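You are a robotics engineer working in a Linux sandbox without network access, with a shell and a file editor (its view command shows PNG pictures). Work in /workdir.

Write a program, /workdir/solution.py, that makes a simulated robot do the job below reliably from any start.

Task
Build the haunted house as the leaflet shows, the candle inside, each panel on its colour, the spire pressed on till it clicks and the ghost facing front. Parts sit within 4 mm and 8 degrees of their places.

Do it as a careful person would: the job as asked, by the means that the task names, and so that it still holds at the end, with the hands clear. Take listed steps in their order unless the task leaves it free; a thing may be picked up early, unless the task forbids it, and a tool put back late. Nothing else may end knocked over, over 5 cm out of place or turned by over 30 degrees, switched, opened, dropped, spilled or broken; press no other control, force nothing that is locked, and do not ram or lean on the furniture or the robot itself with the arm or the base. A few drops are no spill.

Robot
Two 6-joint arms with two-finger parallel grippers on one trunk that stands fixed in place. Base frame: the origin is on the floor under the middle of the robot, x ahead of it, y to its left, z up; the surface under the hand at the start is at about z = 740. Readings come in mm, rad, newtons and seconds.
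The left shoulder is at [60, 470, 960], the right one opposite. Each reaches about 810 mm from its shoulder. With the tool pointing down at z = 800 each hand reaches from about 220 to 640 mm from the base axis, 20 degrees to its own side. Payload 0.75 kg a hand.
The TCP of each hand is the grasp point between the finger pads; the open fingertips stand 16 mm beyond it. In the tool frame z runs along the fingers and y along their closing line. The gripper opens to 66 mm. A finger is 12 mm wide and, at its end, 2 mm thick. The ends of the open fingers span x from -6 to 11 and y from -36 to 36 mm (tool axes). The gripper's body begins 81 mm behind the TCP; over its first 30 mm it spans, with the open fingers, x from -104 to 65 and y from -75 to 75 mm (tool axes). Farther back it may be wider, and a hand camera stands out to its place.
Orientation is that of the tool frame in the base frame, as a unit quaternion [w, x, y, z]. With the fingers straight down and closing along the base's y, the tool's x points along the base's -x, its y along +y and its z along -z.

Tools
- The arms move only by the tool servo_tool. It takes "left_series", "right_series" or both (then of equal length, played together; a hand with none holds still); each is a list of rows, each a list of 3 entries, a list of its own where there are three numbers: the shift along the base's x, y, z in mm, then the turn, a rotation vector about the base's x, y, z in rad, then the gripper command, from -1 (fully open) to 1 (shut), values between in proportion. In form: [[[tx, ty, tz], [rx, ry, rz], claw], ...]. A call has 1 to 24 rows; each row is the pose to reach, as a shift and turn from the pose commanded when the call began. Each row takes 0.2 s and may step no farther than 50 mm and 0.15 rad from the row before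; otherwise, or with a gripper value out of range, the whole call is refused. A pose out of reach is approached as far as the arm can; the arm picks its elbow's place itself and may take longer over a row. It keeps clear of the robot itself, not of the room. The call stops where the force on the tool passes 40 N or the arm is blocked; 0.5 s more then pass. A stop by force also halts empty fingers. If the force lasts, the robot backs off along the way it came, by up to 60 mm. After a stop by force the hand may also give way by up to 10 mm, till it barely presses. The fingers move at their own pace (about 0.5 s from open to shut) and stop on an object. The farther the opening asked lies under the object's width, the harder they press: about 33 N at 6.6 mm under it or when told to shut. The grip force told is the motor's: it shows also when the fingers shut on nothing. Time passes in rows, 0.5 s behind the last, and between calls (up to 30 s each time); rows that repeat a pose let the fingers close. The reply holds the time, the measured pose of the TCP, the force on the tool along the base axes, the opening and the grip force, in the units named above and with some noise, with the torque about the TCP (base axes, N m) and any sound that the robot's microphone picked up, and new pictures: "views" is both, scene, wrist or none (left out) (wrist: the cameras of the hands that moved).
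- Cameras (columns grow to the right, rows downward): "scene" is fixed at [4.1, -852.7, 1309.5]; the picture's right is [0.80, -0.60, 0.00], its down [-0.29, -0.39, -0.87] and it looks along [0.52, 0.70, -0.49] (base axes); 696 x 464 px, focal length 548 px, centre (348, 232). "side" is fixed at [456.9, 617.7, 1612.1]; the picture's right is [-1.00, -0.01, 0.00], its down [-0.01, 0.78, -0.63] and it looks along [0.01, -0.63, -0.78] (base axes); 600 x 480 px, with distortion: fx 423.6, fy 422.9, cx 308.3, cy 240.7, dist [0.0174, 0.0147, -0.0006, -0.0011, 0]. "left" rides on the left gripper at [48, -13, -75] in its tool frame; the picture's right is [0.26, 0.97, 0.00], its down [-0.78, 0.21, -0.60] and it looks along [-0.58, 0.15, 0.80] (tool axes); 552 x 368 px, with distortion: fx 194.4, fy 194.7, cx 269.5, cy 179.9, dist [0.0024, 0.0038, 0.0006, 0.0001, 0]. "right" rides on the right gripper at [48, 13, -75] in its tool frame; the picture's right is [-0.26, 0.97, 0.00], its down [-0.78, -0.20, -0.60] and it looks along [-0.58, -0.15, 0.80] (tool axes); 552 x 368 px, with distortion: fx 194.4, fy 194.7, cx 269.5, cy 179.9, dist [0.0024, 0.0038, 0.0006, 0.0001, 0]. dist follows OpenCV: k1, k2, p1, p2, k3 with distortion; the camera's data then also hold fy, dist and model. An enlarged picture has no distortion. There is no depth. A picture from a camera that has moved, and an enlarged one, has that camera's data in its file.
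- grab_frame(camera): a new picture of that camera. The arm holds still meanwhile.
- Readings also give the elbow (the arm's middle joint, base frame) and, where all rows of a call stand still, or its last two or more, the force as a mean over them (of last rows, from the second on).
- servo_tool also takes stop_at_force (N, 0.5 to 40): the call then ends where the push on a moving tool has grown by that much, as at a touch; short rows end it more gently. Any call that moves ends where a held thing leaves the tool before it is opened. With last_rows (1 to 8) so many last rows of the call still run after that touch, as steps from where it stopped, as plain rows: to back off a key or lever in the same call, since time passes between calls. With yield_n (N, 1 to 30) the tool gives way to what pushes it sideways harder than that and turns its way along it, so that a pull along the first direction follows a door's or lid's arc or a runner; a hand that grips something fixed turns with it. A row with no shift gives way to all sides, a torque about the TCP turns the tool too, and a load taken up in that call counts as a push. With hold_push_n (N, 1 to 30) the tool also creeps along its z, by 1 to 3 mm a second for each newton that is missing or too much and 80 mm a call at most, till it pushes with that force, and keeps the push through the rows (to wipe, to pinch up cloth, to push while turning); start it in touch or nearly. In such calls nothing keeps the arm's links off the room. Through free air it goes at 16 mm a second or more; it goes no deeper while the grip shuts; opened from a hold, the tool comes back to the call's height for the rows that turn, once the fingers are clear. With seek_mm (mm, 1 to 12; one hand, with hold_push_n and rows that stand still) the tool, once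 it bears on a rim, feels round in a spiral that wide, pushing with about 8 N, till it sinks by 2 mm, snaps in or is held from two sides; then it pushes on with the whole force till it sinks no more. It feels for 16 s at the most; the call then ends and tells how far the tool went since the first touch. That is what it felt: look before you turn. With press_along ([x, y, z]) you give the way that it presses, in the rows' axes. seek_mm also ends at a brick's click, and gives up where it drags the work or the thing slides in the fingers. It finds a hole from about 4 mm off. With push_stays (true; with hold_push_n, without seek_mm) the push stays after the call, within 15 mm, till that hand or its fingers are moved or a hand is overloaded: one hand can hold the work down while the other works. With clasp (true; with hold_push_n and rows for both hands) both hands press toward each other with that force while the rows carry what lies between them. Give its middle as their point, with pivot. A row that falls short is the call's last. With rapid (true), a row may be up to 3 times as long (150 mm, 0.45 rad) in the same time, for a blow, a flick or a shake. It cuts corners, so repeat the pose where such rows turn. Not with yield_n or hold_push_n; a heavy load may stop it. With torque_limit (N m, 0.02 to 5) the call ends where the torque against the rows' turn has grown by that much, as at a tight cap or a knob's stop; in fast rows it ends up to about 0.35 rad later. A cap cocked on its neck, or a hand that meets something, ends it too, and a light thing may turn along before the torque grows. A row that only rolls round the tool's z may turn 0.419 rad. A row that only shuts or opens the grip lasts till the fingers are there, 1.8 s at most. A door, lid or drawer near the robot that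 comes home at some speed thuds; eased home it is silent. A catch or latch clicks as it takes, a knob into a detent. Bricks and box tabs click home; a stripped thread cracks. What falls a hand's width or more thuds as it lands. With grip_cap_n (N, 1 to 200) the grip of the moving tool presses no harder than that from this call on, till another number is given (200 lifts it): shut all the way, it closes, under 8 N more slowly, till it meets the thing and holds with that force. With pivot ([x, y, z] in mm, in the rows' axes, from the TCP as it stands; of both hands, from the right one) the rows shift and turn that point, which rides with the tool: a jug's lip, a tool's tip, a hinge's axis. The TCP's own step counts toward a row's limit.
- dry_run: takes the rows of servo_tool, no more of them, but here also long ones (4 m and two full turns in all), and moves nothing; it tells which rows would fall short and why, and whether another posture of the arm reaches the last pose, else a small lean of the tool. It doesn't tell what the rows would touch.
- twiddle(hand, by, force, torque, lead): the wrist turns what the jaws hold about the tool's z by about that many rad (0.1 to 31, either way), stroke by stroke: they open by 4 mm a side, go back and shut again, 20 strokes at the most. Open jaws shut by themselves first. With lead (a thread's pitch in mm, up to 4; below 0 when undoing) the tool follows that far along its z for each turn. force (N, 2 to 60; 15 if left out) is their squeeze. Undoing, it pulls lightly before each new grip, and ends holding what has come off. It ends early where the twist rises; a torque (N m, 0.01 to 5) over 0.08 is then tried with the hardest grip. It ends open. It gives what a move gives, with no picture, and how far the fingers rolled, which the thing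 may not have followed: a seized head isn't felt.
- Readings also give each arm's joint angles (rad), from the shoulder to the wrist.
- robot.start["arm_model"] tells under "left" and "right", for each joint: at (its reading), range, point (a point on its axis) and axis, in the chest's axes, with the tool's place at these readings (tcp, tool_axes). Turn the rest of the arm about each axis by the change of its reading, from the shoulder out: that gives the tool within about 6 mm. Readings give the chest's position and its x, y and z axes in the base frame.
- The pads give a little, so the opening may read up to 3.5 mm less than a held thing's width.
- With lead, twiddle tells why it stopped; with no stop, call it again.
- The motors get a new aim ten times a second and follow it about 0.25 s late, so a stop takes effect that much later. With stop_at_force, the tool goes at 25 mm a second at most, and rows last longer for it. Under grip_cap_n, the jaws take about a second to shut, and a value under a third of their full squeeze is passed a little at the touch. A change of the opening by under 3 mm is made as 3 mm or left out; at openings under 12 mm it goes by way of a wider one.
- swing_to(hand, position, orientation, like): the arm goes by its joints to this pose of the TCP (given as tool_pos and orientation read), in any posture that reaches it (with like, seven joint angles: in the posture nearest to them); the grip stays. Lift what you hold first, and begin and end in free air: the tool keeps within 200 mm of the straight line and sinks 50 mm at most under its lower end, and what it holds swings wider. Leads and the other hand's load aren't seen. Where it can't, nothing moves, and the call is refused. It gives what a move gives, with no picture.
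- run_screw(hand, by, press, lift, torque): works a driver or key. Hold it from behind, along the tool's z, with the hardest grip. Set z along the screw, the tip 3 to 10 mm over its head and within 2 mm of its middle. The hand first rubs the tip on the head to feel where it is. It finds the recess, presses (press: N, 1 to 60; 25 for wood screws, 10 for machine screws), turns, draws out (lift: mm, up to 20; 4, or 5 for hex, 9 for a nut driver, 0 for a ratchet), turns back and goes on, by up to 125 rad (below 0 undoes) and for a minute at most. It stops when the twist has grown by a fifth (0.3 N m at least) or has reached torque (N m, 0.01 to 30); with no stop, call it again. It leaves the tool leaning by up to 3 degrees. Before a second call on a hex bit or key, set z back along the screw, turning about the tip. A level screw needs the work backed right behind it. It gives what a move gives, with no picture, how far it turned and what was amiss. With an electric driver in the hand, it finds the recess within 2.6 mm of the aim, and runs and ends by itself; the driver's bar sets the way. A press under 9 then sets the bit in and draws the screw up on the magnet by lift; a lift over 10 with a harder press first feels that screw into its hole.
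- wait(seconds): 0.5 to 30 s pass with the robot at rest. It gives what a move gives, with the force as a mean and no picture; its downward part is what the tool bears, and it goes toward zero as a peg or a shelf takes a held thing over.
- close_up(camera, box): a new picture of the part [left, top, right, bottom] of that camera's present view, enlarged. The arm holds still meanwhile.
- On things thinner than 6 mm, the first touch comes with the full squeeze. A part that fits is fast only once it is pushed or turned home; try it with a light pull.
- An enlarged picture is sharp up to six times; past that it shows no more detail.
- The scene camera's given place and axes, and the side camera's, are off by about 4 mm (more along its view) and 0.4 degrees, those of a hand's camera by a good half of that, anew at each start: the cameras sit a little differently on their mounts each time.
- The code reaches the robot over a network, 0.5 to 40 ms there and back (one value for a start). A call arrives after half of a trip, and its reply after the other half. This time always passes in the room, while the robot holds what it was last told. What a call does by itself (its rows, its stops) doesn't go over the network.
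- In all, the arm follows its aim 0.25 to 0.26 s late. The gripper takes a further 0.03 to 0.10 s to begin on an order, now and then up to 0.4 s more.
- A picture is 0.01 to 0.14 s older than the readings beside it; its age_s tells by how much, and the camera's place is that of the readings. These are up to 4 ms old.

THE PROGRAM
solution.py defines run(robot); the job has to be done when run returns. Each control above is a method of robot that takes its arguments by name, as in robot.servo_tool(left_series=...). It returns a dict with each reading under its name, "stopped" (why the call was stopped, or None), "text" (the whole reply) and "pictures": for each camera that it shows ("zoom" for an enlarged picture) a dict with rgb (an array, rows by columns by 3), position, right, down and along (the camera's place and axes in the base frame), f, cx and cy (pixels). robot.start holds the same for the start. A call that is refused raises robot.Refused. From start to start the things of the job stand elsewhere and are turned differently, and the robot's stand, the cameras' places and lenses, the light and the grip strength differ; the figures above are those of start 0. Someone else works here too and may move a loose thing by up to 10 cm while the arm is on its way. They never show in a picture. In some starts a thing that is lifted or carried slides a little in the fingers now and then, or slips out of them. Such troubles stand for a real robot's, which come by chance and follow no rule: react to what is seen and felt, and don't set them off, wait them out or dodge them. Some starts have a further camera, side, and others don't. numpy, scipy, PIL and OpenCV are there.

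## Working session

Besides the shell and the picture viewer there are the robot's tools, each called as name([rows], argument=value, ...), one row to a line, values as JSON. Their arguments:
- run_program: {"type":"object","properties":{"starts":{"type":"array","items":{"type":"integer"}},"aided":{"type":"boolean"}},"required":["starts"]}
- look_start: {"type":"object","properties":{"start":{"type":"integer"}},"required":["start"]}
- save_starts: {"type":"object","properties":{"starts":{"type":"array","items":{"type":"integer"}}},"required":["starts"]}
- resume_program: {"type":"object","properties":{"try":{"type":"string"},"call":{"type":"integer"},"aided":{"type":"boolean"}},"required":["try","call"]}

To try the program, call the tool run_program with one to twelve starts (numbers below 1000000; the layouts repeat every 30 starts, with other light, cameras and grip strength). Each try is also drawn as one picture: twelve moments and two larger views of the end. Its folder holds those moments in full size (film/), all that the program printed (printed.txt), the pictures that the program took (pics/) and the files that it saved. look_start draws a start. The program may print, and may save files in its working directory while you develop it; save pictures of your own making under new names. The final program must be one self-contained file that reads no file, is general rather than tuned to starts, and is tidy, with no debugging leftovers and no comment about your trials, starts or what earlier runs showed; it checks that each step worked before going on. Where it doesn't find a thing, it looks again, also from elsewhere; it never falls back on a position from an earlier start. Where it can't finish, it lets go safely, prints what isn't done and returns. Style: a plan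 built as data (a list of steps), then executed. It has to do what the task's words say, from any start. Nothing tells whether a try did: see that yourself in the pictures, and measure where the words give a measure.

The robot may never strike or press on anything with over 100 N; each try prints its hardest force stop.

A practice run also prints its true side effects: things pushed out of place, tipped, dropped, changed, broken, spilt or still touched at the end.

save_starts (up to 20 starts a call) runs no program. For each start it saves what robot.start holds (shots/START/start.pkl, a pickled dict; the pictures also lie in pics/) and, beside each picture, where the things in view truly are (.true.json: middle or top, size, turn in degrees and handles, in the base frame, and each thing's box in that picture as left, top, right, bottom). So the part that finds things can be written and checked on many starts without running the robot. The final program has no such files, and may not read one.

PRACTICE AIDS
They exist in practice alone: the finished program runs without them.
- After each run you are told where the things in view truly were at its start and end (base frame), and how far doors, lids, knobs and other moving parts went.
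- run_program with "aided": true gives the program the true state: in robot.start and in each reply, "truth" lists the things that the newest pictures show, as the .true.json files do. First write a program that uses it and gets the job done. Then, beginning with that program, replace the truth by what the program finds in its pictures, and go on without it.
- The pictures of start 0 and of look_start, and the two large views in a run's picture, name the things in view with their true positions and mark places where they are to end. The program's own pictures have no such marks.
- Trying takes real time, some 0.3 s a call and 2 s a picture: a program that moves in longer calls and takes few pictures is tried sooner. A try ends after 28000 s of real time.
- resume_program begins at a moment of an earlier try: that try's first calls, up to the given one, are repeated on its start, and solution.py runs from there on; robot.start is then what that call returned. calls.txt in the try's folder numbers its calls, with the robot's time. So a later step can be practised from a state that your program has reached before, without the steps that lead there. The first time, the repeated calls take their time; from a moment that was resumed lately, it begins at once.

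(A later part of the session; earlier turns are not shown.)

```bash
cd /workdir; cat src/z_plan.py src/j_build.py
```

```text
PLAN = [
    Step('survey', 'base'),
    Step('install', 'candle', (0, 40, -14, 0)),
    Step('slide', 'base', handle='candle', leash=180),
    Step('install', 'post 1', (-50, -10, 0, 0)),
    Step('install', 'post 2', (50, -10, 0, 0)),
    Step('install', 'post 3', (-50, 90, 0, 0)),
    Step('install', 'post 4', (50, 90, 0, 0)),
    Step('slide', 'panel rack', handle='purple panel', leash=44),
    Step('install', 'yellow panel', (-50, 40, 0, 90)),
    Step('install', 'green panel', (0, 90, 0, 0)),
    Step('install', 'orange panel', (0, -10, 0, 0)),
    Step('install', 'purple panel', (50, 40, 0, 90)),
    Step('install', 'ceiling', (0, 40, 100, 0)),
    Step('install', 'roof', (0, 40, 106, 0)),
    Step('install', 'spire', (0, 40, 176, 0)),
    Step('install', 'pumpkin', (-50, -56, 0, 0)),
    Step('install', 'ghost', (106, -25.6, 0, 0)),
    Step('install', 'tree', (-108, 40, 0, 0), handle='ghost', leash=80),
    Step('install', 'fence 1', (-85, -95, 0, 0), handle='ghost', leash=80),
    Step('install', 'fence 2', (85, -95, 0, 0), handle='ghost', leash=80),
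    Step('inspect', 'base'),
]


def run(robot):
    builder = Builder(robot, PLAN)
    for number, step in enumerate(PLAN):
        try:
            L('=====', step.action, step.part, builder)
            getattr(builder, step.action)(step)
        except (Stuck, Trouble, robot.Refused) as trouble:
            print(f'Stopped: {trouble}. Not done:', ', '.join(f'{left.action} {left.part}' for left in PLAN[number:]))
            break
    else:
        print('The haunted house is built.')
    builder.rest()


# ---------------------------------------------------------------- the job

SHIFT_ALLOWED, TURN_ALLOWED, TRIES = 3.2, 6.5 * DEG, 12


@dataclass
class Step:
    action: str
    part: str
    seat: tuple = None      # x, y, z and the turn in degrees, in the base's frame
    handle: str = None      # the part by which a board is slid
    leash: float = 0.0      # how far it may be slid


class Builder:
    """Carries out the steps of a plan."""

    def __init__(self, robot, plan):
        self.scene = scene = Scene(robot)
        self.mover, self.router = Mover(scene), Router(scene)
        self.finder = Finder(scene, self.mover)
        self.handler = Handler(scene, self.mover, self.finder)
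        self.base = scene.things['base']
        self.seats = {scene.things[step.part]: flat_pose(*step.seat[:3], step.seat[3] * DEG) for step in plan if step.seat}

    def persist(self, attempt, failure):
        """Repeats an attempt until it tells that all is well; a held thing that keeps giving trouble is taken anew."""
        troubles = 0
        for _ in range(TRIES):
            try:
                for arm in self.scene.arms:
                    if troubles > 3 and arm.held and len(arm.held.model.leans) > 1:
                        troubles = 0
                        self.put_away(arm)
                if attempt():
                    return
            except Trouble as trouble:
                print(f'{trouble}; trying again')
                L('TROUBLE', trouble)
                troubles += 1
                if trouble.thing:
                    trouble.thing.missed = True
        raise Stuck(failure)

    def locate(self, *things):
        for thing in things:
            thing.missed &= thing.holder not in self.scene.arms
            if (thing.missed or not thing.found) and not (self.finder.find_again(thing) or self.finder.find_again(thing)):
                raise Stuck(f'the {thing.name} is nowhere to be seen')

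    def seated(self, thing):
        """Whether a part has been seen to sit in its place."""
        if not thing.found or thing.missed or thing.holder in self.scene.arms or thing.model.snap and not thing.fast:
            return False
        local, model = inverse(self.base.pose) @ thing.pose, thing.model
        turn = min(norm(gap(T, self.seats[thing])[3:]) for T in model.alike(local, 180))
        return norm(apply(local, model.middle) - apply(self.seats[thing], model.middle)) < SHIFT_ALLOWED and turn < TURN_ALLOWED

    def open_jobs(self):
        return [(thing, seat) for thing, seat in self.seats.items() if thing.found and not self.seated(thing)]

    # moving parts

    def plan_route(self, thing, ends, shunned, **wishes):
        for gape in (GAPE, NARROW_GAPE):
            holds, cost = self.router.route(thing, ends, shunned, gape, **wishes)
            L('route', thing.name, round(cost, 1), gape, [(hold.arm.side, hold.end[:3, 3].round(), apply(hold.grasp.pose, PAD).round()) for hold in holds])
            if np.isfinite(cost):
                return holds
        raise NoWay(thing)

    def pick_up(self, thing, hold, shunned):
        if thing.holder not in self.scene.arms:
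            shunned.append(hold)
            self.handler.take(thing, hold)

    def set_down(self, arm, T):
        """Stands the held thing on the lawn or on the table."""
        host = self.base if T[2, 3] + arm.held.model.low[2] > BOARD_Z else None
        self.handler.put(arm, host, inverse(frame_of(host)) @ T, 0)

    def carry(self, thing, shunned):
        """Takes a part to its seat, or to where it is set down on its way there."""
        before, model = self.base.pose, thing.model
        if model.snap and thing.holder is self.base and norm(thing.local[:3, 3] - self.seats[thing][:3, 3]) < 2 * model.snap:
            return self.handler.press_again(thing, self.router.hold_to_press(thing))
        try:
            holds = self.plan_route(thing, [before @ self.seats[thing]], shunned)
        except NoWay:
            if model.stands:
                return self.stand_aside(thing, shunned, towards=(before @ self.seats[thing])[:3, 3])
            if thing.holder in self.scene.arms:
                return self.put_back(thing)
            raise
        self.pick_up(thing, holds[0], shunned)
        if thing.name == 'ghost' and not model.turns:
            return self.show_face(holds[0].arm, shunned)
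        if len(holds) > 1 and model.stands:
            return self.set_down(holds[0].arm, holds[0].end)
        if len(holds) > 1:
            shunned.append(holds[1])
            self.handler.pass_on(thing, *holds)
        self.handler.put(holds[-1].arm, self.base, inverse(before) @ holds[-1].end, model.entry)

    def stand_aside(self, thing, shunned, spots=None, towards=None):
        """Stands a thing on one of these spots, or else on a free one where it has not been."""
        been = [hold.start for hold in shunned] + [thing.pose] * (thing.holder not in self.scene.arms)
        spots = spots or [T for T in self.router.free_spots(thing) if all(norm((T - other)[:3, 3]) > 35 for other in been)]
        holds = self.plan_route(thing, spots, shunned, direct=True, towards=towards)
        self.pick_up(thing, holds[0], shunned)
        self.set_down(holds[0].arm, holds[0].end)

    def put_back(self, thing):
        """Takes the held thing back to where it came from, or to any free place for its like in that rack."""
        host, spot = thing.home
        places = [place for name, place in RACKED.get(host and host.name, {}).items()
                  if np.allclose(self.scene.things[name].model.high, thing.model.high)
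                  and all(norm(part.local[:3, 3] - place) > 10 for part in self.scene.family(host)[1:])]
        before = frame_of(host)
        holds = self.plan_route(thing, [before @ T for T in [*map(pose, places)] or [spot]], [])
        if len(holds) > 1:
            self.handler.pass_on(thing, *holds)
        self.handler.put(holds[-1].arm, host, inverse(before) @ holds[-1].end, 0 if host is None else min(thing.model.entry, 14))

    # the ghost's face

    def look_at_face(self, arm, ghost, doubt, **wishes):
        if self.mover.watch(arm, landmarks(ghost), 190, **wishes):
            picture = self.scene.picture(arm, around(landmarks(ghost), 40))
            self.finder.track(picture, ghost, doubt)
            self.finder.find_face(picture, ghost)

    def look_for_face(self, ghost):
        """Looks at the standing ghost from more sides."""
        arm, seen = self.finder.viewer(ghost.pose[:3, 3]), []
        while len(seen) < 4 and not ghost.model.turns and ghost.pose[2, 2] > 0.9:
            self.look_at_face(arm, ghost, NUDGED, slope=28, bias=away_from(seen))
            seen.append(self.finder.sight(arm, ghost))

    def show_face(self, arm, shunned):
        """Shows the held ghost to the other hand, and stands it elsewhere if its face stays hidden."""
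        ghost, front = arm.held, tool_axes(-65 * arm.flank * DEG, 100 * DEG)[:, 2]
        for swing in (0, 35, -35):
            axes, space = tool_axes((swing - 65 * arm.flank) * DEG, 60 * DEG), self.scene.space()
            postures = [arm.posture(pose((400, arm.flank * y, z), axes)) for y, z in ((90, 980), (90, 1060), (90, 1130), (250, 980))]
            postures = [q for q in postures if np.isfinite(arm.chain.strain(q)) and space.clearance(self.mover.laden(arm, q), 40) >= 40]
            if postures and not ghost.model.turns:
                self.mover.make_way(arm, postures[:1])
                if self.mover.go(arm, postures[0]):
                    self.look_at_face(arm.mate, ghost, SLID, slope=20, bias=lambda sights: 5 * (1 + sights @ front))
        if not ghost.model.turns:
            self.stand_aside(ghost, shunned, towards=self.base.pose[:3, 3])

    # the steps

    def survey(self, step):
        self.finder.survey()

    def install(self, step):
        """Puts a part in its place; while the hands find no way there, they slide the base by the step's handle."""
        thing, shunned, refusals = self.scene.things[step.part], [], itertools.count()

        def attempt():
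            self.locate(self.base, thing)
            if thing.name == 'ghost' and thing.holder not in self.scene.arms:
                self.look_for_face(thing)
            try:
                if not self.seated(thing):
                    self.carry(thing, shunned)
            except NoWay:
                if step.handle and thing.holder not in self.scene.arms and next(refusals) % 2:
                    self.slide(Step('slide', 'base', handle=step.handle, leash=step.leash), needed=True)
                raise
            return self.seated(thing)

        self.persist(attempt, f'the {thing.name} is not in its place')

    def slide(self, step, needed=False):
        """Slides a board to where the hands reach better, if that is needed or worth it; the pumpkin makes room."""
        host, handle, pumpkin = (self.scene.things[name] for name in (step.part, step.handle, 'pumpkin'))
        home, moves, shunned, spots = host.pose, [], [], []

        def attempt():
            self.locate(host, handle, pumpkin)
            if pumpkin.holder in self.scene.arms:
                self.stand_aside(pumpkin, shunned, spots)
            if len(moves) > 2:
                return True
            worth = -np.inf if needed and not moves else 8
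            move = self.router.best_tow(self.open_jobs(), host, handle, home, step.leash, [pumpkin], worth)
            if move is None:
                return True
            L('tow', gap(host.pose, move @ host.pose) * [1, 1, 1, 57, 57, 57])
            swept = Space([(between(host.pose, move @ host.pose, share), host.model) for share in (0.35, 0.7, 1)], 0)
            if pumpkin.holder is not host and swept.clearance([(pumpkin.pose, pumpkin.model)], 8) < 8:
                spots[:] = self.router.spots_to_wait(pumpkin, self.seats, move, swept)
                self.stand_aside(pumpkin, shunned, spots)
            moves.append(move)
            self.handler.tow(host, handle, *self.router.tow_hold(host, handle, move))
            host.missed = True
            return False

        self.persist(attempt, f'the {host.name} cannot be slid')

    def inspect(self, step):
        """Looks the house over from both sides, and puts back what is not in its place."""
        points, shares = np.concatenate([landmarks(part) for part in self.seats]), {}
        for arm in self.scene.arms:
            self.mover.park(arm.mate)
            for slope in (25, 50):
                if self.finder.look_from_elsewhere(arm, points, 330, slope=slope, through=self.scene.present()):
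                    picture = self.scene.picture(arm, around(points, 20))
                    self.finder.track(picture, self.base, NUDGED)
                    self.finder.find_face(picture, self.scene.things['ghost'])
                    for part in self.seats:
                        fit = self.scene.fit(picture, part)
                        if fit.edges and len(fit.edges) > 40:
                            shares[part] = max(shares.get(part, 0), fit.share + 10 / len(fit.edges))
        L('INSPECT', {part.name: round(float(share), 2) for part, share in shares.items()})
        for part in self.seats:
            part.missed = shares.get(part, 1) < 0.75
            self.install(Step('install', part.name))

    def put_away(self, arm):
        """Stands the held thing somewhere or puts it back, or else lays it on the table."""
        for _ in range(2):
            with contextlib.suppress(Trouble):
                if arm.held:
                    self.stand_aside(arm.held, []) if arm.held.model.stands else self.put_back(arm.held)
        if arm.held:
            self.handler.lay_down(arm)

    def rest(self):
        """Puts down what the hands hold, and takes them clear."""
        for arm, action in itertools.product(self.scene.arms, (self.put_away, self.mover.park)):
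            try:
                if arm.held or action != self.put_away:
                    action(arm)
            except (Trouble, self.scene.robot.Refused) as trouble:
                print(trouble)
```

```bash
cd /workdir; grep -v -E '^ *[0-9]+ +p[0-9]+ [lr] ' runs/034_start172/log.txt | grep -n -E '=====|route|TROUBLE|PLACED|tow' | awk '!s[$0]++' | cut -c1-230 | sed -n 1,200p | grep -v 'PLACED' | head -70; cat runs/034_start172/printed.txt
```

```text
1:   0 ===== survey base 0 cpu 0
9: 206 ===== install candle 89 cpu 22
10: 208 route candle 2.4 14.0 [('left', array([466.,  46., 758.]), array([ 0.,  0., 28.]))]
25: 267 ===== slide base 129 cpu 25
26: 391 tow [-124.4   13.6    0.    -0.    -0.    -3. ]
29: 428 towed [-124.9   15.5    0. ] [-123.4   19.     0. ] -2.9535399984997825 [ 8.7 -3.8 -0.6]
30: 443 ===== install post 1 150 cpu 60
31: 444 route post 1 0.1 14.0 [('right', array([404.,  25., 772.]), array([ 0.,  0., 76.]))]
47: 501 ===== install post 2 188 cpu 62
48: 502 route post 2 1.1 14.0 [('right', array([384., 122., 772.]), array([ 0.,  0., 76.]))]
63: 556 ===== install post 3 226 cpu 65
64: 557 route post 3 0.0 14.0 [('right', array([306.,   3., 772.]), array([ 0.,  0., 76.]))]
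80: 611 ===== install post 4 264 cpu 68
81: 611 route post 4 0.2 14.0 [('right', array([286., 102., 772.]), array([ 0.,  0., 76.]))]
93: 673 ===== slide panel rack 296 cpu 70
94: 677 ===== install yellow panel 296 cpu 74
95: 677 route yellow panel 0.8 14.0 [('left', array([355.,  14., 772.]), array([ 0.,  0., 63.]))]
112: 754 ===== install green panel 336 cpu 77
113: 755 route green panel 0.1 14.0 [('left', array([296.,  53., 772.]), array([ 0.,  0., 63.]))]
131: 851 ===== install orange panel 376 cpu 80
132: 851 route orange panel 0.1 14.0 [('left', array([394.,  73., 772.]), array([ 0.,  0., 63.]))]
150: 945 ===== install purple panel 415 cpu 84
151: 946 route purple panel 0.1 14.0 [('left', array([335., 112., 772.]), array([ 0.,  0., 63.]))]
169:1018 ===== install ceiling 455 cpu 86
170:1018 route ceiling 0.1 14.0 [('left', array([344.,  63., 872.]), array([ 0.,  0., 42.]))]
181:1089 ===== install roof 489 cpu 89
182:1089 route roof 0.4 14.0 [('right', array([345.,  63., 878.]), array([ 0.,  0., 59.]))]
200:1189 ===== install spire 530 cpu 93
201:1190 route spire 3.9 14.0 [('right', array([344.,  63., 948.]), array([ 0.,  0., 16.]))]
215:1281 ===== install pumpkin 566 cpu 97
216:1283 route pumpkin inf 14.0 [('left', array([449.,  33., 772.]), array([ 2.,  0., 18.]))]
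217:1284 route pumpkin inf 6.0 [('left', array([449.,  33., 772.]), array([ 2.,  0., 18.]))]
218:1288 route pumpkin 2.5 14.0 [('right', array([464., -15., 772.]), array([-1.,  0., 19.]))]
229:1364 route pumpkin inf 14.0 [('left', array([449.,  33., 772.]), array([ 2.,  0., 18.]))]
230:1367 route pumpkin inf 6.0 [('left', array([449.,  33., 772.]), array([ 2.,  0., 18.]))]
231:1371 route pumpkin 2.7 14.0 [('right', array([415., -33., 772.]), array([-2.,  0., 18.]))]
242:1453 route pumpkin inf 14.0 [('left', array([449.,  33., 772.]), array([ 2.,  0., 18.]))]
243:1456 route pumpkin inf 6.0 [('left', array([449.,  33., 772.]), array([ 2.,  0., 18.]))]
244:1461 route pumpkin 3.8 14.0 [('right', array([511., -90., 740.]), array([-1.,  0., 19.]))]
254:1546 route pumpkin inf 14.0 [('left', array([448.,  33., 772.]), array([ 2.,  0., 18.]))]
255:1549 route pumpkin inf 6.0 [('left', array([448.,  33., 772.]), array([ 2.,  0., 18.]))]
256:1554 route pumpkin 3.8 14.0 [('right', array([ 431., -130.,  740.]), array([-0.,  0., 19.]))]
266:1628 route pumpkin inf 14.0 [('left', array([449.,  33., 772.]), array([ 2.,  0., 18.]))]
267:1630 route pumpkin inf 6.0 [('left', array([449.,  33., 772.]), array([ 2.,  0., 18.]))]
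268:1635 route pumpkin 3.5 14.0 [('right', array([ 491., -130.,  740.]), array([ 0.,  0., 19.]))]
278:1708 route pumpkin inf 14.0 [('left', array([449.,  33., 772.]), array([ 2.,  0., 18.]))]
279:1710 route pumpkin inf 6.0 [('left', array([449.,  33., 772.]), array([ 2.,  0., 18.]))]
280:1714 route pumpkin 4.4 14.0 [('right', array([ 371., -130.,  740.]), array([ 0.,  0., 19.]))]
291:1787 route pumpkin 12.5 14.0 [('left', array([424., 181., 772.]), array([-1.,  0., 19.])), ('left', array([449.,  33., 772.]), array([ 6.,  0., 22.]))]
301:1888 route pumpkin 6.7 14.0 [('left', array([450.,  33., 772.]), array([ 6.,  0., 22.]))]
317:2007 ===== install ghost 842 cpu 167
318:2009 route ghost 6.3 14.0 [('right', array([ 311., -130.,  752.]), array([ 0., -0., 33.])), ('left', array([388., 179., 772.]), array([ 1., -1., 33.]))]
329:2097 route ghost 1.2 14.0 [('left', array([388., 179., 772.]), array([ 1., -1., 33.]))]
340:2189 ===== install tree 912 cpu 177
341:2189 route tree 3.4 14.0 [('left', array([367., -43., 772.]), array([ 0.,  0., 97.]))]
363:2320 ===== install fence 1 962 cpu 180
364:2320 route fence 1 5.3 14.0 [('left', array([ 290.,  -10., 1052.]), array([28.,  0., 23.])), ('right', array([495.,   6., 772.]), array([-14.,   0.,  23.]))]
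382:2467 ===== install fence 2 1022 cpu 186
383:2467 route fence 2 0.5 14.0 [('left', array([460., 173., 772.]), array([ 0.,  0., 23.]))]
400:2554 ===== inspect base 1067 cpu 188
The haunted house is built.
time 2582 cpu 191
```

```bash
cd /workdir; grep -E '=====|route|TROUBLE|tow' runs/034_start175/log.txt | cut -c1-200 | head -70; cat runs/034_start175/printed.txt
```

```text
   0 ===== survey base 0 cpu 0
 215 ===== install candle 92 cpu 21
 217 route candle 2.7 14.0 [('left', array([444., -34., 758.]), array([ 0.,  0., 28.]))]
 266 ===== slide base 124 cpu 23
 385 tow [-74.2 -30.    0.    0.    0.   -5.7]
 424 towed [-77.9 -31.3  -0. ] [-76.6 -33.1   0. ] -5.701053063832267 [ 8.4  3.6 -2.3]
 444 ===== install post 1 145 cpu 58
 444 route post 1 0.3 14.0 [('right', array([405.,  -5., 772.]), array([ 0.,  0., 76.]))]
 501 ===== install post 2 182 cpu 60
 501 route post 2 0.1 14.0 [('right', array([308., -30., 772.]), array([ 0.,  0., 76.]))]
 555 ===== install post 3 214 cpu 62
 556 route post 3 0.0 14.0 [('right', array([ 429., -102.,  772.]), array([ 0.,  0., 76.]))]
 600 ===== install post 4 245 cpu 65
 600 route post 4 0.0 14.0 [('right', array([ 333., -127.,  772.]), array([ 0.,  0., 76.]))]
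 649 ===== slide panel rack 275 cpu 66
 653 ===== install yellow panel 275 cpu 70
 654 route yellow panel 1.8 14.0 [('left', array([417., -54., 772.]), array([-18.,   0.,  73.]))]
 725 ===== install green panel 312 cpu 73
 725 route green panel 10.3 14.0 [('left', array([288.,  39., 969.]), array([-18.,   0.,  73.])), ('right', array([ 381., -114.,  772.]), array([16.,  0., 85.]))]
 876 ===== install orange panel 371 cpu 78
 878 route orange panel 1.5 14.0 [('left', array([356., -17., 772.]), array([-18.,   0.,  73.]))]
 960 ===== install purple panel 415 cpu 81
 961 route purple panel 1.2 14.0 [('left', array([320., -78., 772.]), array([-18.,   0.,  73.]))]
1039 ===== install ceiling 452 cpu 84
1039 route ceiling 0.3 14.0 [('left', array([368., -66., 872.]), array([ 0.,  0., 42.]))]
1126 ===== install roof 492 cpu 87
1126 route roof 0.2 14.0 [('right', array([369., -66., 878.]), array([ 0.,  0., 59.]))]
1219 ===== install spire 533 cpu 90
1221 route spire 3.2 14.0 [('right', array([368., -68., 948.]), array([ 0.,  0., 16.]))]
1304 ===== install pumpkin 572 cpu 94
1306 route pumpkin 6.8 14.0 [('right', array([280., 130., 740.]), array([-1.,  0., 19.])), ('left', array([393.,  39., 772.]), array([ 1.,  0., 19.]))]
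1378 route pumpkin 1.8 14.0 [('left', array([393.,  38., 772.]), array([ 1.,  0., 19.]))]
1464 ===== install ghost 648 cpu 104
1503 route ghost 2.9 14.0 [('right', array([250., -29., 772.]), array([ 1.,  0., 33.]))]
1591 route ghost 2.0 14.0 [('right', array([247.,   6., 784.]), array([-0.,  0., 33.]))]
1675 route ghost 3.1 14.0 [('left', array([249., -29., 772.]), array([ 1.,  0., 33.]))]
1776 route ghost 2.1 14.0 [('left', array([441.,  56., 784.]), array([ 0., -0., 34.]))]
1854 route ghost 7.9 14.0 [('left', array([400., 180., 752.]), array([-1., -0., 33.])), ('left', array([250., -29., 772.]), array([ 1., -0., 33.]))]
1945 route ghost 2.7 14.0 [('left', array([249., -29., 772.]), array([ 1., -0., 33.]))]
2028 ===== install tree 845 cpu 132
2029 route tree 7.7 14.0 [('left', array([ 296.,   32., 1021.]), array([ 0.,  0., 52.])), ('right', array([473., -39., 772.]), array([ 0.,  0., 97.]))]
2206 ===== install fence 1 914 cpu 136
2206 route fence 1 0.7 14.0 [('left', array([417.,  86., 772.]), array([-14.,   0.,  23.]))]
2283 ===== install fence 2 948 cpu 139
2284 route fence 2 0.7 14.0 [('left', array([252.,  45., 772.]), array([ 0.,  0., 23.]))]
2357 ===== inspect base 987 cpu 142
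The haunted house is built.
time 2396 cpu 145
```

```bash
cd /workdir; cat src/h_route.py
```

```text
# ---------------------------------------------------------------- routes

STANDOFF, LIFT, HOVER = 40.0, 30.0, 22.0
GAPE, NARROW_GAPE = 14.0, 6.0
ALOFT = pose((500, 0, 1500))
LAWN_SPOTS = [(105, 80), (105, 25), (100, -61), (55, -58), (0, -72), (-100, -61), (-108, -10), (-108, 85)]
MEETINGS = np.array([pose(spot, rot_z(yaw * DEG) @ rot_y(pitch * DEG) @ rot_x(roll * DEG))
                     for spot in [(290, 0, 1000), (290, 0, 1060), (350, 0, 1110), (330, 110, 1060), (330, -110, 1060)]
                     for yaw in range(0, 360, 20) for pitch in range(-60, 61, 20) for roll in (-35, 0, 35)])


@dataclass
class Hold:
    """One arm's share in carrying a thing: its grasp, and the thing's poses where it takes it and lets go."""
    arm: Arm
    grasp: Grasp
    start: np.ndarray
    end: np.ndarray
    gape: float = GAPE      # how much wider than the thing the fingers are as they come round it


def backed(T, distance=STANDOFF):
    return T @ pose((0, 0, -distance))


def open_hand(grasp, gape=GAPE):
    return hand_model(round(grasp.width + gape))


@functools.lru_cache(None)
def fitting_grasps(model):
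    """The grasps at which the open hand keeps clear of the thing itself."""
    space = Space([(ALOFT, model)])
    return [grasp for grasp in model.grasps if space.clearance([(ALOFT @ grasp.pose, open_hand(grasp))], 3) > 2.5]


def crowding(room):
    return ((12 - room) / 6) ** 2 if room > 2.5 else np.inf


@functools.lru_cache(None)
def beside(model, first):
    """What it costs a second hand to hold a thing beside the first, by the thing's turn between them and its grasp."""
    space = Space([(ALOFT @ first.pose, open_hand(first))])

    def cost(tool, grasp):
        if tool[:3, 2] @ first.pose[:3, 2] > 0.8 or norm(apply(tool, PAD) - apply(first.pose, PAD)) < 20:
            return np.inf
        coming = [backed(tool, distance) for distance in (0, STANDOFF / 2, STANDOFF)]
        parting = [pose(distance * first.pose[:3, 2]) @ tool for distance in (STANDOFF / 2, STANDOFF)]
        return crowding(space.clearance([(ALOFT @ T, open_hand(grasp)) for T in coming + parting], 16) - 4)

    return np.array([[cost(turn @ grasp.pose, grasp) for grasp in fitting_grasps(model)] for turn in model.alike(np.eye(4))])


def effort(arm, stages):
    """The worst strain among tool poses that follow one another; inf where the wrist would flip between them."""
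    q = arm.postures(stages)
    return np.where(np.abs(q - q[0]).max((0, -1)) < 1.2, arm.chain.strain(q).max(0), np.inf)


def towing(handle, move):
    """The hand's move that tows a host by this handle through the given one."""
    return move if handle.model.turns else pose((move @ handle.pose - handle.pose)[:3, 3])


class Station:
    """Alike poses of a thing at one place, and what it costs to hold it there, by arm, pose and grasp."""

    def __init__(self, arms, grasps, poses, rise, space, gape=GAPE):
        self.arms, self.grasps, self.poses, self.space, self.gape = arms, grasps, poses, space, gape
        tools = poses[:, None] @ np.array([grasp.pose for grasp in grasps])
        self.stages = np.array([tools, raised(tools, rise), backed(tools)])
        self.strain = np.array([effort(arm, self.stages) for arm in arms])

    def crowding(self, k, n, arm=None):
        room, grasp = 12.0, self.grasps[n]
        for T in self.stages[:, k, n]:
            if room > 2.5:
                room = self.space.clearance([(T, open_hand(grasp, self.gape))] + ([arm.forearm_at(T)] if arm else []), room)
        return crowding(room)

    def cheapest(self):
        """For each arm and grasp the least cost, and the number of the pose that gives it."""
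        costs, numbers = np.full(self.strain.shape[::2], np.inf), np.zeros(self.strain.shape[::2], int)
        for a, n in np.ndindex(costs.shape):
            for k in np.argsort(self.strain[a, :, n]):
                if self.strain[a, k, n] < costs[a, n]:
                    cost = self.strain[a, k, n] + self.crowding(k, n, self.arms[a])
                    if cost < costs[a, n]:
                        costs[a, n], numbers[a, n] = cost, k
        return costs, numbers

    def best(self, further, limit):
        """The cheapest way (arm, pose, grasp) to hold it here, given further costs for each arm and grasp."""
        costs, way = self.strain + further[:, None], None
        for a, k, n in zip(*np.unravel_index(np.argsort(costs, axis=None)[:80], costs.shape)):
            if costs[a, k, n] < limit:
                cost = costs[a, k, n] + self.crowding(k, n, self.arms[a])
                if cost < limit:
                    limit, way = cost, (a, k, n)
        return (limit, way) if way else (np.inf, None)

    def after(self, moves):
        """Roughly the least cost for each arm and grasp, had the place and all round it made each of these moves."""
        costs = np.full((len(moves), *self.strain.shape[::2]), np.inf)
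        for n in range(len(self.grasps)):
            crowd = np.array([self.crowding(k, n) for k in range(len(self.poses))])
            roomy = np.isfinite(crowd)
            if roomy.any():
                stages = moves[:, None] @ self.stages[:, None, roomy, n]
                costs[..., n] = np.array([effort(arm, stages) + crowd[roomy] for arm in self.arms]).min(-1).T
        return costs


class Router:
    """Chooses arms and grasps that take a thing to its place: directly, by setting it down or by the other hand."""

    def __init__(self, scene):
        self.scene = scene

    def free_spots(self, thing):
        """Poses in which a thing could stand on the lawn or on the table."""
        scene, base, foot = self.scene, self.scene.things['base'], -thing.model.low[2]
        lawn = [base.pose @ pose((x, y, foot)) for x, y in LAWN_SPOTS]
        table = [pose((x, y, TABLE_Z + foot)) for y in (0, 30, -30, 60, -60, 90, -90, 130, -130, 180, -180, 240, -240, 300, -300)
                 for x in np.arange(scene.front + 25, 620, 25 if abs(y) < 100 else 60)]
        found = []
        for spots, but, room in ((lawn, [base, thing], 10), (table, [thing], 22)):
            space = Space([(other.pose, other.model) for other in scene.present(but)], 0)
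            found += [T for T in spots if space.clearance([(T, thing.model)], room) >= room]
        return [T @ flat_pose(0, 0, 0, yaw * DEG) for T in found for yaw in range(0, 360, 40 if thing.model.turns else 360)]

    def route(self, thing, seats, shunned, gape, direct=False, towards=None):
        """The holds that take a thing to one of these poses, best one towards a point, and their cost.

        It shuns holds that have been tried.
        """
        arms, model = self.scene.arms, thing.model
        space, grasps = self.scene.space(but=[thing]), list(fitting_grasps(model))
        if thing.holder in arms:
            grasps.append(Grasp(inverse(thing.local), thing.holder.opening + 2, 0))
            starts, taking = [thing.pose], np.full((2, len(grasps)), np.inf)
            taking[arms.index(thing.holder), -1], first = 0, np.zeros(taking.shape, int)
        else:
            starts = model.alike(thing.pose)
            taking, first = Station(arms, grasps, starts, LIFT, space, gape).cheapest()
        ends = np.concatenate([model.alike(seat) for seat in seats])
        target = Station(arms, grasps, ends, model.entry + HOVER, space)
        if towards is not None:
            target.strain += np.linalg.norm(ends[:, None, :3, 3] - towards, axis=-1) / 60
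        giving, last = target.cheapest()
        own = np.array([[grasp.cost + 2 * sum(hold.arm is arm and hold.grasp is grasp for hold in shunned) for grasp in grasps]
                        for arm in arms])
        a, n = np.unravel_index((taking + giving + own).argmin(), taking.shape)
        cost = (taking + giving + own)[a, n]
        holds = [Hold(arms[a], grasps[n], starts[first[a, n]], ends[last[a, n]], gape)]
        taking, giving = taking + own + model.bother, giving + own
        if cost > taking.min() + giving.min() and not direct:
            relay = (self.via_stand if model.stands else self.via_air)(thing, grasps, taking, giving, cost, space)
            if relay:
                cost, (a, left, m), (b, taken, n) = relay
                holds = [Hold(arms[a], grasps[m], starts[first[a, m]], left, gape),
                         Hold(arms[b], grasps[n], taken, ends[last[b, n]])]
        return holds, cost

    def via_stand(self, thing, grasps, taking, giving, limit, space):
        """The cheapest way to set a thing down and to take it anew: its cost, and twice an arm, a pose and a grasp."""
        relay, stations = None, [Station(self.scene.arms, grasps, thing.model.alike(T), LIFT, space) for T in self.free_spots(thing)]
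        least = np.array([[(station.strain + further[:, None]).min() for further in (taking, giving)] for station in stations])
        for k in np.argsort(least.sum(1)) if stations else ():
            if least[k].sum() >= limit:
                break
            station = stations[k]
            cost, one = station.best(taking, limit - least[k, 1] - 0.2)
            more, two = station.best(giving, limit - cost) if one else (0, None)
            if two:
                limit = cost + more
                relay = (limit, *((a, station.poses[j], n) for a, j, n in (one, two)))
        return relay

    def via_air(self, thing, grasps, taking, giving, limit, space):
        """The same for passing it from one hand to the other."""
        arms, model, relay = self.scene.arms, thing.model, None
        sharing, places = np.array([beside(model, grasp) for grasp in grasps]), MEETINGS @ pose(-model.middle)
        costs = taking[:, :, None, None] + sharing + giving[::-1, None, None, :sharing.shape[2]]
        for a, m, j, n in zip(*np.unravel_index(np.argsort(costs, axis=None)[:24], costs.shape)):
            cost, turn = costs[a, m, j, n], model.alike(np.eye(4))[j]
            if cost + 0.3 >= limit:
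                break
            holds = (arms[a], grasps[m].pose), (arms[1 - a], turn @ grasps[n].pose)
            strain = sum(effort(arm, np.array([places @ tool, backed(places @ tool, 2 * STANDOFF)])) for arm, tool in holds)
            for k in np.argsort(strain)[:30]:
                if cost + strain[k] < limit:
                    one, two = ([(places[k] @ tool, hand_model(30)), arm.forearm_at(places[k] @ tool)] for arm, tool in holds)
                    if min(space.clearance(one + two + [(places[k], model)], 30), Space(one).clearance(two[1:], 30),
                           Space(two).clearance(one[1:], 30)) >= 30:
                        limit = cost + strain[k]
                        relay = (limit, (a, places[k], m), (1 - a, places[k] @ turn, n))
        return relay

    def hold_to_press(self, thing):
        """The best hold on the tip of a thing that waits to be pressed home."""
        arms, tips = self.scene.arms, thing.model.tips
        station = Station(arms, tips, thing.model.alike(thing.pose), 0, self.scene.space(but=[thing]))
        _, way = station.best(np.array([[tip.cost for tip in tips]]), np.inf)
        if not way:
            raise NoWay(thing)
        a, k, n = way
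        return Hold(arms[a], tips[n], station.poses[k], station.poses[k])

    def prospects(self, jobs, host, moves):
        """Roughly what the jobs (a part, its seat on the base) would cost after each of these moves of a host."""
        scene, base = self.scene, self.scene.things['base']
        built, gone, total = [(thing.pose, thing.model) for thing in scene.family(base)], scene.family(base), 0
        for thing, seat in jobs:
            model, grasps, still = thing.model, fitting_grasps(thing.model), np.eye(4)[None]
            gone.append(thing)
            if host is base or thing.holder is host:
                source = Station(scene.arms, grasps, model.alike(thing.pose), LIFT, scene.space(but=gone))
                target = Station(scene.arms, grasps, model.alike(base.pose @ seat), model.entry + HOVER, Space(built))
                taking = np.minimum(source.after(still if host is base else moves) + [grasp.cost for grasp in grasps], 20)
                giving = np.minimum(target.after(moves if host is base else still), 20)
                relay = taking.min((1, 2)) + giving.min((1, 2))
                if not model.stands:
                    sharing = np.array([beside(model, grasp).min(0) for grasp in grasps])
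                    relay = ((taking[..., None] + sharing).min(2) + giving[:, ::-1]).min((1, 2))
                total = total + np.minimum((taking + giving).min((1, 2)), relay + model.bother) ** 1.5
            built.append((base.pose @ seat, model))
        return total

    def best_tow(self, jobs, host, handle, home, leash, but, worth):
        """The move of a host, towed by a part on it, that eases the jobs most; None if it is not worth so much.

        It turns as it trails behind the part, and stays within a leash of its home.
        """
        scene, T = self.scene, host.pose
        board, grip = Model(host.model.solids[:1]), handle.pose[:3, 3]
        space = Space([(thing.pose, thing.model) for thing in scene.present(scene.family(host) + list(but))], 0, scene.back + 10)
        room, lever = min(space.clearance([(T, board)], 9), 9) - 1, grip - apply(T, board.middle)
        ticks = np.linspace(-1.3 * leash, 1.3 * leash, 31)
        moves = [flat_pose(*(grip + (x, y, 0)), (lever[0] * y - lever[1] * x) / (board.radius ** 2 + norm(lever[:2]) ** 2)) @ pose(-grip)
                 for x in ticks for y in ticks]
        moves = np.array([np.eye(4)] + [
            move for move in moves if norm((move @ T - home)[:2, 3]) < leash and norm((move @ T - T)[:2, 3]) > 10
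            and (move @ T)[0, 3] > scene.front + 80
            and all(space.clearance([(between(T, move @ T, share), board)], room) >= room for share in (1, 0.7, 0.35))])
        corners = (moves @ T @ np.c_[board.corners, np.ones(8)].T)[:, :3]
        overhang = np.maximum(scene.front - corners[:, 0].min(1), 0)
        costs = self.prospects(jobs, host, moves) + (overhang / 20) ** 2 + np.linalg.norm(corners - corners[0], axis=1).mean(1) / 25
        costs[0] -= worth
        return moves[costs.argmin()] if costs.argmin() else None

    def tow_hold(self, host, handle, move):
        """The hold on a part that tows its host through a move, or through as much of it as can be done."""
        scene, grasps, family = self.scene, fitting_grasps(handle.model), self.scene.family(host)
        for share in (1, 0.65, 0.35):
            part = between(host.pose, move @ host.pose, share) @ inverse(host.pose)
            ends = [Station(scene.arms, grasps, towing(handle, M) @ handle.model.alike(handle.pose), 0,
                            scene.space(family, [(M @ thing.pose, thing.model) for thing in family if thing is not handle]))
                    for M in (np.eye(4), part)]
            costs, best = ends[0].strain + ends[1].strain + [grasp.cost for grasp in grasps], (np.inf, None)
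            for a, k, n in zip(*np.unravel_index(np.argsort(costs, axis=None), costs.shape)):
                if costs[a, k, n] < best[0]:
                    cost = costs[a, k, n] + sum(end.crowding(k, n, scene.arms[a]) for end in ends)
                    if cost < best[0]:
                        best = cost, Hold(scene.arms[a], grasps[n], ends[0].poses[k], ends[1].poses[k])
            if best[1]:
                return best[1], part
        raise Trouble(f'no hand can slide the {host.name}')

    def spots_to_wait(self, thing, seats, move, swept):
        """The free spots from which a thing is best taken to its seat later, when the base has made a move."""
        scene, base, model = self.scene, self.scene.things['base'], thing.model
        earlier, grasps = list(seats)[:list(seats).index(thing)], fitting_grasps(model)
        house = [(move @ base.pose, base.model)] + [(move @ base.pose @ seats[part], part.model) for part in earlier]
        space, rated = scene.space([base, thing] + earlier, house), []
        giving = Station(scene.arms, grasps, model.alike(move @ base.pose @ seats[thing]), model.entry + HOVER, space).cheapest()[0]
        for T in self.free_spots(thing):
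            on_lawn = T[2, 3] > BOARD_Z
            if on_lawn or swept.clearance([(T, model)], 20) >= 20:
                station = Station(scene.arms, grasps, model.alike(move @ T if on_lawn else T), LIFT, space)
                further = np.minimum(giving - giving.min() if np.isfinite(giving.min()) else np.zeros(giving.shape), model.bother + 3)
                rated.append((station.best(further, 20)[0], T))
        return [T for _, T in sorted(rated, key=lambda entry: entry[0])[:10]]
```

```bash
cd /workdir; grep -E 'route ghost|TROUBLE|face|PLACED ghost|=====.*ghost|=====.*tree' runs/034_start175/log.txt | cut -c1-220
```

```text
1464 ===== install ghost 648 cpu 104
1503 route ghost 2.9 14.0 [('right', array([250., -29., 772.]), array([ 1.,  0., 33.]))]
1591 route ghost 2.0 14.0 [('right', array([247.,   6., 784.]), array([-0.,  0., 33.]))]
1675 route ghost 3.1 14.0 [('left', array([249., -29., 772.]), array([ 1.,  0., 33.]))]
1776 route ghost 2.1 14.0 [('left', array([441.,  56., 784.]), array([ 0., -0., 34.]))]
1854 route ghost 7.9 14.0 [('left', array([400., 180., 752.]), array([-1., -0., 33.])), ('left', array([250., -29., 772.]), array([ 1., -0., 33.]))]
1945 route ghost 2.7 14.0 [('left', array([249., -29., 772.]), array([ 1., -0., 33.]))]
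2028 PLACED ghost [ 0.1  0.1  0.3 -0.3  0.2 -0.2]
2028 ===== install tree 845 cpu 132
2391 PLACED ghost [ 0.1  0.1  0.3 -0.4  0.1 -0.2]
```

```bash
cd /workdir; cat dev/st.py; cat dev/hooks.py; ls runs/034_start172/state; cat dev/sub.py; grep -n "stands" src/b_models.py | cut -c1-170; grep -n "class Space" -A32 src/*.py | cut -d- -f3- | cut -c1-170
```

```text
"load a dumped state offline"
from dbg import *
import core,hooks,sys,types
sys.modules['hh']=core
class R:
    class Refused(Exception): pass
def state(pattern):
    return hooks.load(sorted(glob.glob('/workdir/runs/'+pattern))[0],R())
def follows(run):
    f=open(glob.glob(f'/workdir/runs/{run}/follow.pkl')[0],'rb'); out=[]
    while True:
        try: out.append(pickle.load(f))
        except EOFError: return out
core.L=lambda *a:None
"development logging: wraps the classes in the namespace g"
import time,pickle,os,cv2,numpy as np
def install(g,truth=None):
    t0=time.time(); log=open('log.txt','w'); st=dict(n=0,pic=None,im=None); os.makedirs('fit',exist_ok=True)
    np.set_printoptions(precision=1,suppress=True,linewidth=200)
    def L(*a): print('%4d'%(time.time()-t0),*a,file=log,flush=True)
    g['L']=L; Scene,Arm,gap,inverse=g['Scene'],g['Arm'],g['gap'],g['inverse']
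    def wrap(cls,name,after=None,before=None):
        f=getattr(cls,name)
        def w(self,*a,**k):
            if before: before(self,*a,**k)
            r=f(self,*a,**k)
            if after: after(r,self,*a,**k)
            return r
        setattr(cls,name,w)
    def pic(p,sc,arm,points=None):
        st['n']+=1; p.n=st['n']; p.im=cv2.resize(p.rgb[:,:,::-1],None,fx=1.5,fy=1.5,interpolation=cv2.INTER_CUBIC); cv2.imwrite('fit/%03d.jpg'%p.n,p.im)
        pickle.dump(dict(rgb=cv2.imencode('.png',p.rgb)[1],f=p.f,centre=p.centre,T=p.pose,side=arm.side,hands={a.side:(a.pose,a.opening,a.q) for a in sc.arms},things={t.name:t.pose for t in sc.present()}),open('fit/%03d.pkl'%p.n,'wb'))
    wrap(Scene,'picture',pic)
    def fit(f,sc,p,t,laden=False):
        L('  p%d %s %s sh %.2f n %d su %.0f'%(p.n,p.arm.side[0],t.name,f.share,f.count,f.surprise),gap(t.pose,f.pose)*[1,1,1,57,57,57])
        if f.edges is not None:
            u,_,_=f.edges.drawn(p,inverse(p.pose)@f.pose)
            for q,ok in zip((u+.5)*1.5-.5,f.good): cv2.circle(p.im,(int(q[0]*16),int(q[1]*16)),14,(0,255,0) if ok else (0,0,255),-1,cv2.LINE_AA,4)
        cv2.putText(p.im,'%d %s %s %.2f'%(p.n,p.arm.side[0],t.name,f.share),(4,20+20*getattr(p,'k',0)),0,.7,(255,0,255),2); p.k=getattr(p,'k',0)+1
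        cv2.imwrite('fit/%03d.jpg'%p.n,p.im)
    wrap(Scene,'fit',fit)
    def moved(r,a,reply):
        a.calls=getattr(a,'calls',0)+1
        if a.stopped: L('  STOP',a.side,a.stopped)
        for line in reply['text'].split('\n'):
            if 'sound' in line.lower() or 'click' in line.lower() or 'thud' in line.lower(): L('  SOUND',line[:200])
    def moved0(a,reply):
        if reply['stopped']: L('  STOP',a.side,reply['stopped'],'opening',reply[a.side+'_opening'],a.pose[:3,3])
        for line in reply['text'].split('\n'):
            if any(w in line.lower() for w in('sound','click','thud','hear')): L('  SOUND',line[:200])
    wrap(Arm,'moved',None,moved0)
    rec=open('follow.pkl','wb'); f0=Arm.follow
    def follow(a,path,free=True,push=np.zeros(3),rest=1):
        q0,l0,bs=a.q.copy(),a.lag(),0; r=f0(a,path,free,push,rest)
        pickle.dump(dict(side=a.side,q0=q0,lag0=l0,path=np.array(path),q=a.q,lag=a.lag(),shift=bs,band=a.band(a.q),free=free,push=push,held=a.held and a.held.name,w=a.chain.weight(a.q),t=time.time()-t0,force=a.force),rec); rec.flush()
        return r
    Arm.follow=follow
    return wrap,L

class Counted:
    "counts the calls, for resuming"
    def __init__(s,robot,n=0): s.__dict__.update(robot=robot,n=n,start=robot.start,Refused=robot.Refused)
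    def __getattr__(s,k):
        f=getattr(s.robot,k)
        def w(*a,**kw):
            s.n+=1
            return f(*a,**kw)
        return w

import sys,types,traceback
def as_module(g):
    m=types.ModuleType('hh'); m.__dict__.update(g); sys.modules['hh']=m
    for v in g.values():
        if isinstance(v,type) and v.__module__==g['__name__']: v.__module__='hh'
def dump(name,robot,obj):
    class P(pickle.Pickler):
        def persistent_id(s,o): return 'robot' if o is robot else None
    os.makedirs('state',exist_ok=True)
    P(open('state/%04d_%s.pkl'%(robot.n,name.replace(' ','_')),'wb')).dump(obj)
def load(path,robot):
    class U(pickle.Unpickler):
        def persistent_load(s,k): return robot
    robot.n=int(os.path.basename(path)[:4])
    b=U(open(path,'rb')).load(); a=b.scene.arms; a[0].mate,a[1].mate=a[1],a[0]
    return b
def main(g,robot,run,resume):
    wrap,L0=install(g); robot=Counted(robot); as_module(g); B=g['Builder']; gap,inverse=g['gap'],g['inverse']; t0=time.time()
    def L(*a):
        if a[0]=='=====':
            dump(a[1]+'_'+a[2],robot,a[3]); a=a[:3]+(robot.n,'cpu',int(time.process_time()))
        L0(*a)
    g['L']=L
    wrap(g['Finder'],'search',lambda r,f,t,near=None:L('search',t.name,r))
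    def installed(r,b,step):
        t=b.scene.things[step.part]; S=b.base.pose@b.seats[t]
        L('PLACED',t.name,min((gap(T,S)*[1,1,1,57,57,57] for T in t.model.alike(t.pose,180)),key=lambda x:np.abs(x[3:]).sum()))
    wrap(B,'install',installed)
    if resume:
        import glob
        off=lambda f:sum(np.abs(a.q-np.array(robot.start[a.side+'_joint angles'])[[0,1,3,4,5,6]]).sum() for a in load(f,robot).scene.arms)
        resume=min([f for p in resume.split(',') for f in glob.glob('/workdir/runs/'+p)],key=off); L0('resume',resume,off(resume))
        b=load(resume,robot); fresh=g['kit']()
        for n,t in b.scene.things.items(): t.model=g['ghost_model'](bool(t.model.turns)) if n=='ghost' else fresh[n]
        b.handler.vantages={t:[] for t in b.scene.things.values()}; b.handler.refusals={t:0 for t in b.scene.things.values()}
        b.seats={b.scene.things[s.part]:g['flat_pose'](*s.seat[:3],s.seat[3]*g['DEG']) for s in g['PLAN'] if s.seat}
        g['Builder']=lambda robot,plan:b
        flags=[f.split(':')[0] for f in open('/workdir/dev/flags').read().split() if f.split(':')[1] in resume]
        if 'nopress' in flags:
            p0=g['Handler'].press; g['Handler'].press=lambda s,arm,most:most>25 and p0(s,arm,most)
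        if 'noway' in flags:
            r0=B.plan_route; left=[2]
            def pr(s,thing,*a,**k):
                if left[0]: left[0]-=1; raise g['NoWay'](thing)
                return r0(s,thing,*a,**k)
            B.plan_route=pr
        k=[(s.action+'_'+s.part).replace(' ','_') for s in g['PLAN']].index(os.path.basename(resume)[5:-4]); g['PLAN']=g['PLAN'][k:k+int(open('/workdir/dev/nsteps').read())]
    try: run(robot)
    except Exception:
        L(traceback.format_exc()); print(traceback.format_exc()[-600:])
    L('END',robot.n,'cpu',int(time.process_time())); print('time',int(time.time()-t0),'cpu',int(time.process_time()))
0000_survey_base.pkl
0089_install_candle.pkl
0129_slide_base.pkl
0150_install_post_1.pkl
0188_install_post_2.pkl
0226_install_post_3.pkl
0264_install_post_4.pkl
0296_install_yellow_panel.pkl
0296_slide_panel_rack.pkl
0336_install_green_panel.pkl
0376_install_orange_panel.pkl
0415_install_purple_panel.pkl
0455_install_ceiling.pkl
0489_install_roof.pkl
0530_install_spire.pkl
0566_install_pumpkin.pkl
0842_install_ghost.pkl
0912_install_tree.pkl
0962_install_fence_1.pkl
1022_install_fence_2.pkl
1067_inspect_base.pkl
def sub(f,a,b,n=1):
    f='/workdir/'+f; s=open(f).read(); assert s.count(a)>=1,(f,a); open(f,'w').write(s.replace(a,b) if n==0 else s.replace(a,b,n))
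21:    stands: bool = False    # whether it can be set down on the way
92:                 0, 14, grasps([(0, 28)], 38), (0, 90), stands=True)
122:                 0, 13, grasps([(0, 15.5)], 24), (0, 90), stands=True, snap=4, tips=grasps([(0, 33)], 7, range(-50, 51, 10), short=3))
128:                 0, 12, grasps([(0, 17)], 41, short=2) + grasps([(0, 18)], 41, cost=4, short=7), (0, 90), stands=True)
147:                 stands=True, bother=5)
src/e_scene.py:5:class Space:
    """Obstacles: some posed models, a floor, the robot's stand and the leaflet leaning back behind the things."""

    def __init__(self, posed, floor=TABLE_Z, back=np.inf):
        self.points = np.concatenate([np.zeros((0, 3))] + [apply(T, model.cloud) for T, model in posed]).T
        self.broad = [(inverse(T), solid) for T, model in posed for solid in model.solids if solid.radius > 60]
        self.floor, self.back = floor, back

    def leeway(self, poses, model):
        """How far a model in these poses keeps from the floor, the leaflet and the robot's stand and shoulders."""
        x, y, z = (poses[..., k, :3] @ model.corners.T + poses[..., k, 3:] for k in range(3))
        rooms = [z - self.floor, self.back - x + 0.52 * (z - TABLE_Z), np.maximum(x - 180, z - 865),
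                 np.maximum(np.hypot(x - 60, np.abs(y) - 470) - 85, z - 1005), x - 60 + 1000 * (model is FOREARM)]
        return np.min(rooms, axis=0).min(-1)

    def clearance(self, body, enough=15.0):
        """How far these posed models keep from the obstacles; at most enough."""
        least = enough
        for T, model in body:
            corners = apply(T, model.corners)
            low, high = corners.min(0), corners.max(0)
            least = min(least, self.leeway(T, model))
            near = ((self.points > low[:, None] - least) & (self.points < high[:, None] + least)).all(0)
            if near.any():
                near = T[:3, :3].T @ (self.points[:, near] - T[:3, 3:])
                for solid in model.solids:
                    close = (np.abs(near - solid.middle[:, None]) < solid.half[:, None] + least).all(0)
                    if close.any():
                        least = min(least, solid.distance(near[:, close].T).min())
                for view, solid in self.broad:
                    least = min(least, solid.distance(apply(view, corners)).min())
            if least < 0:
                break
```

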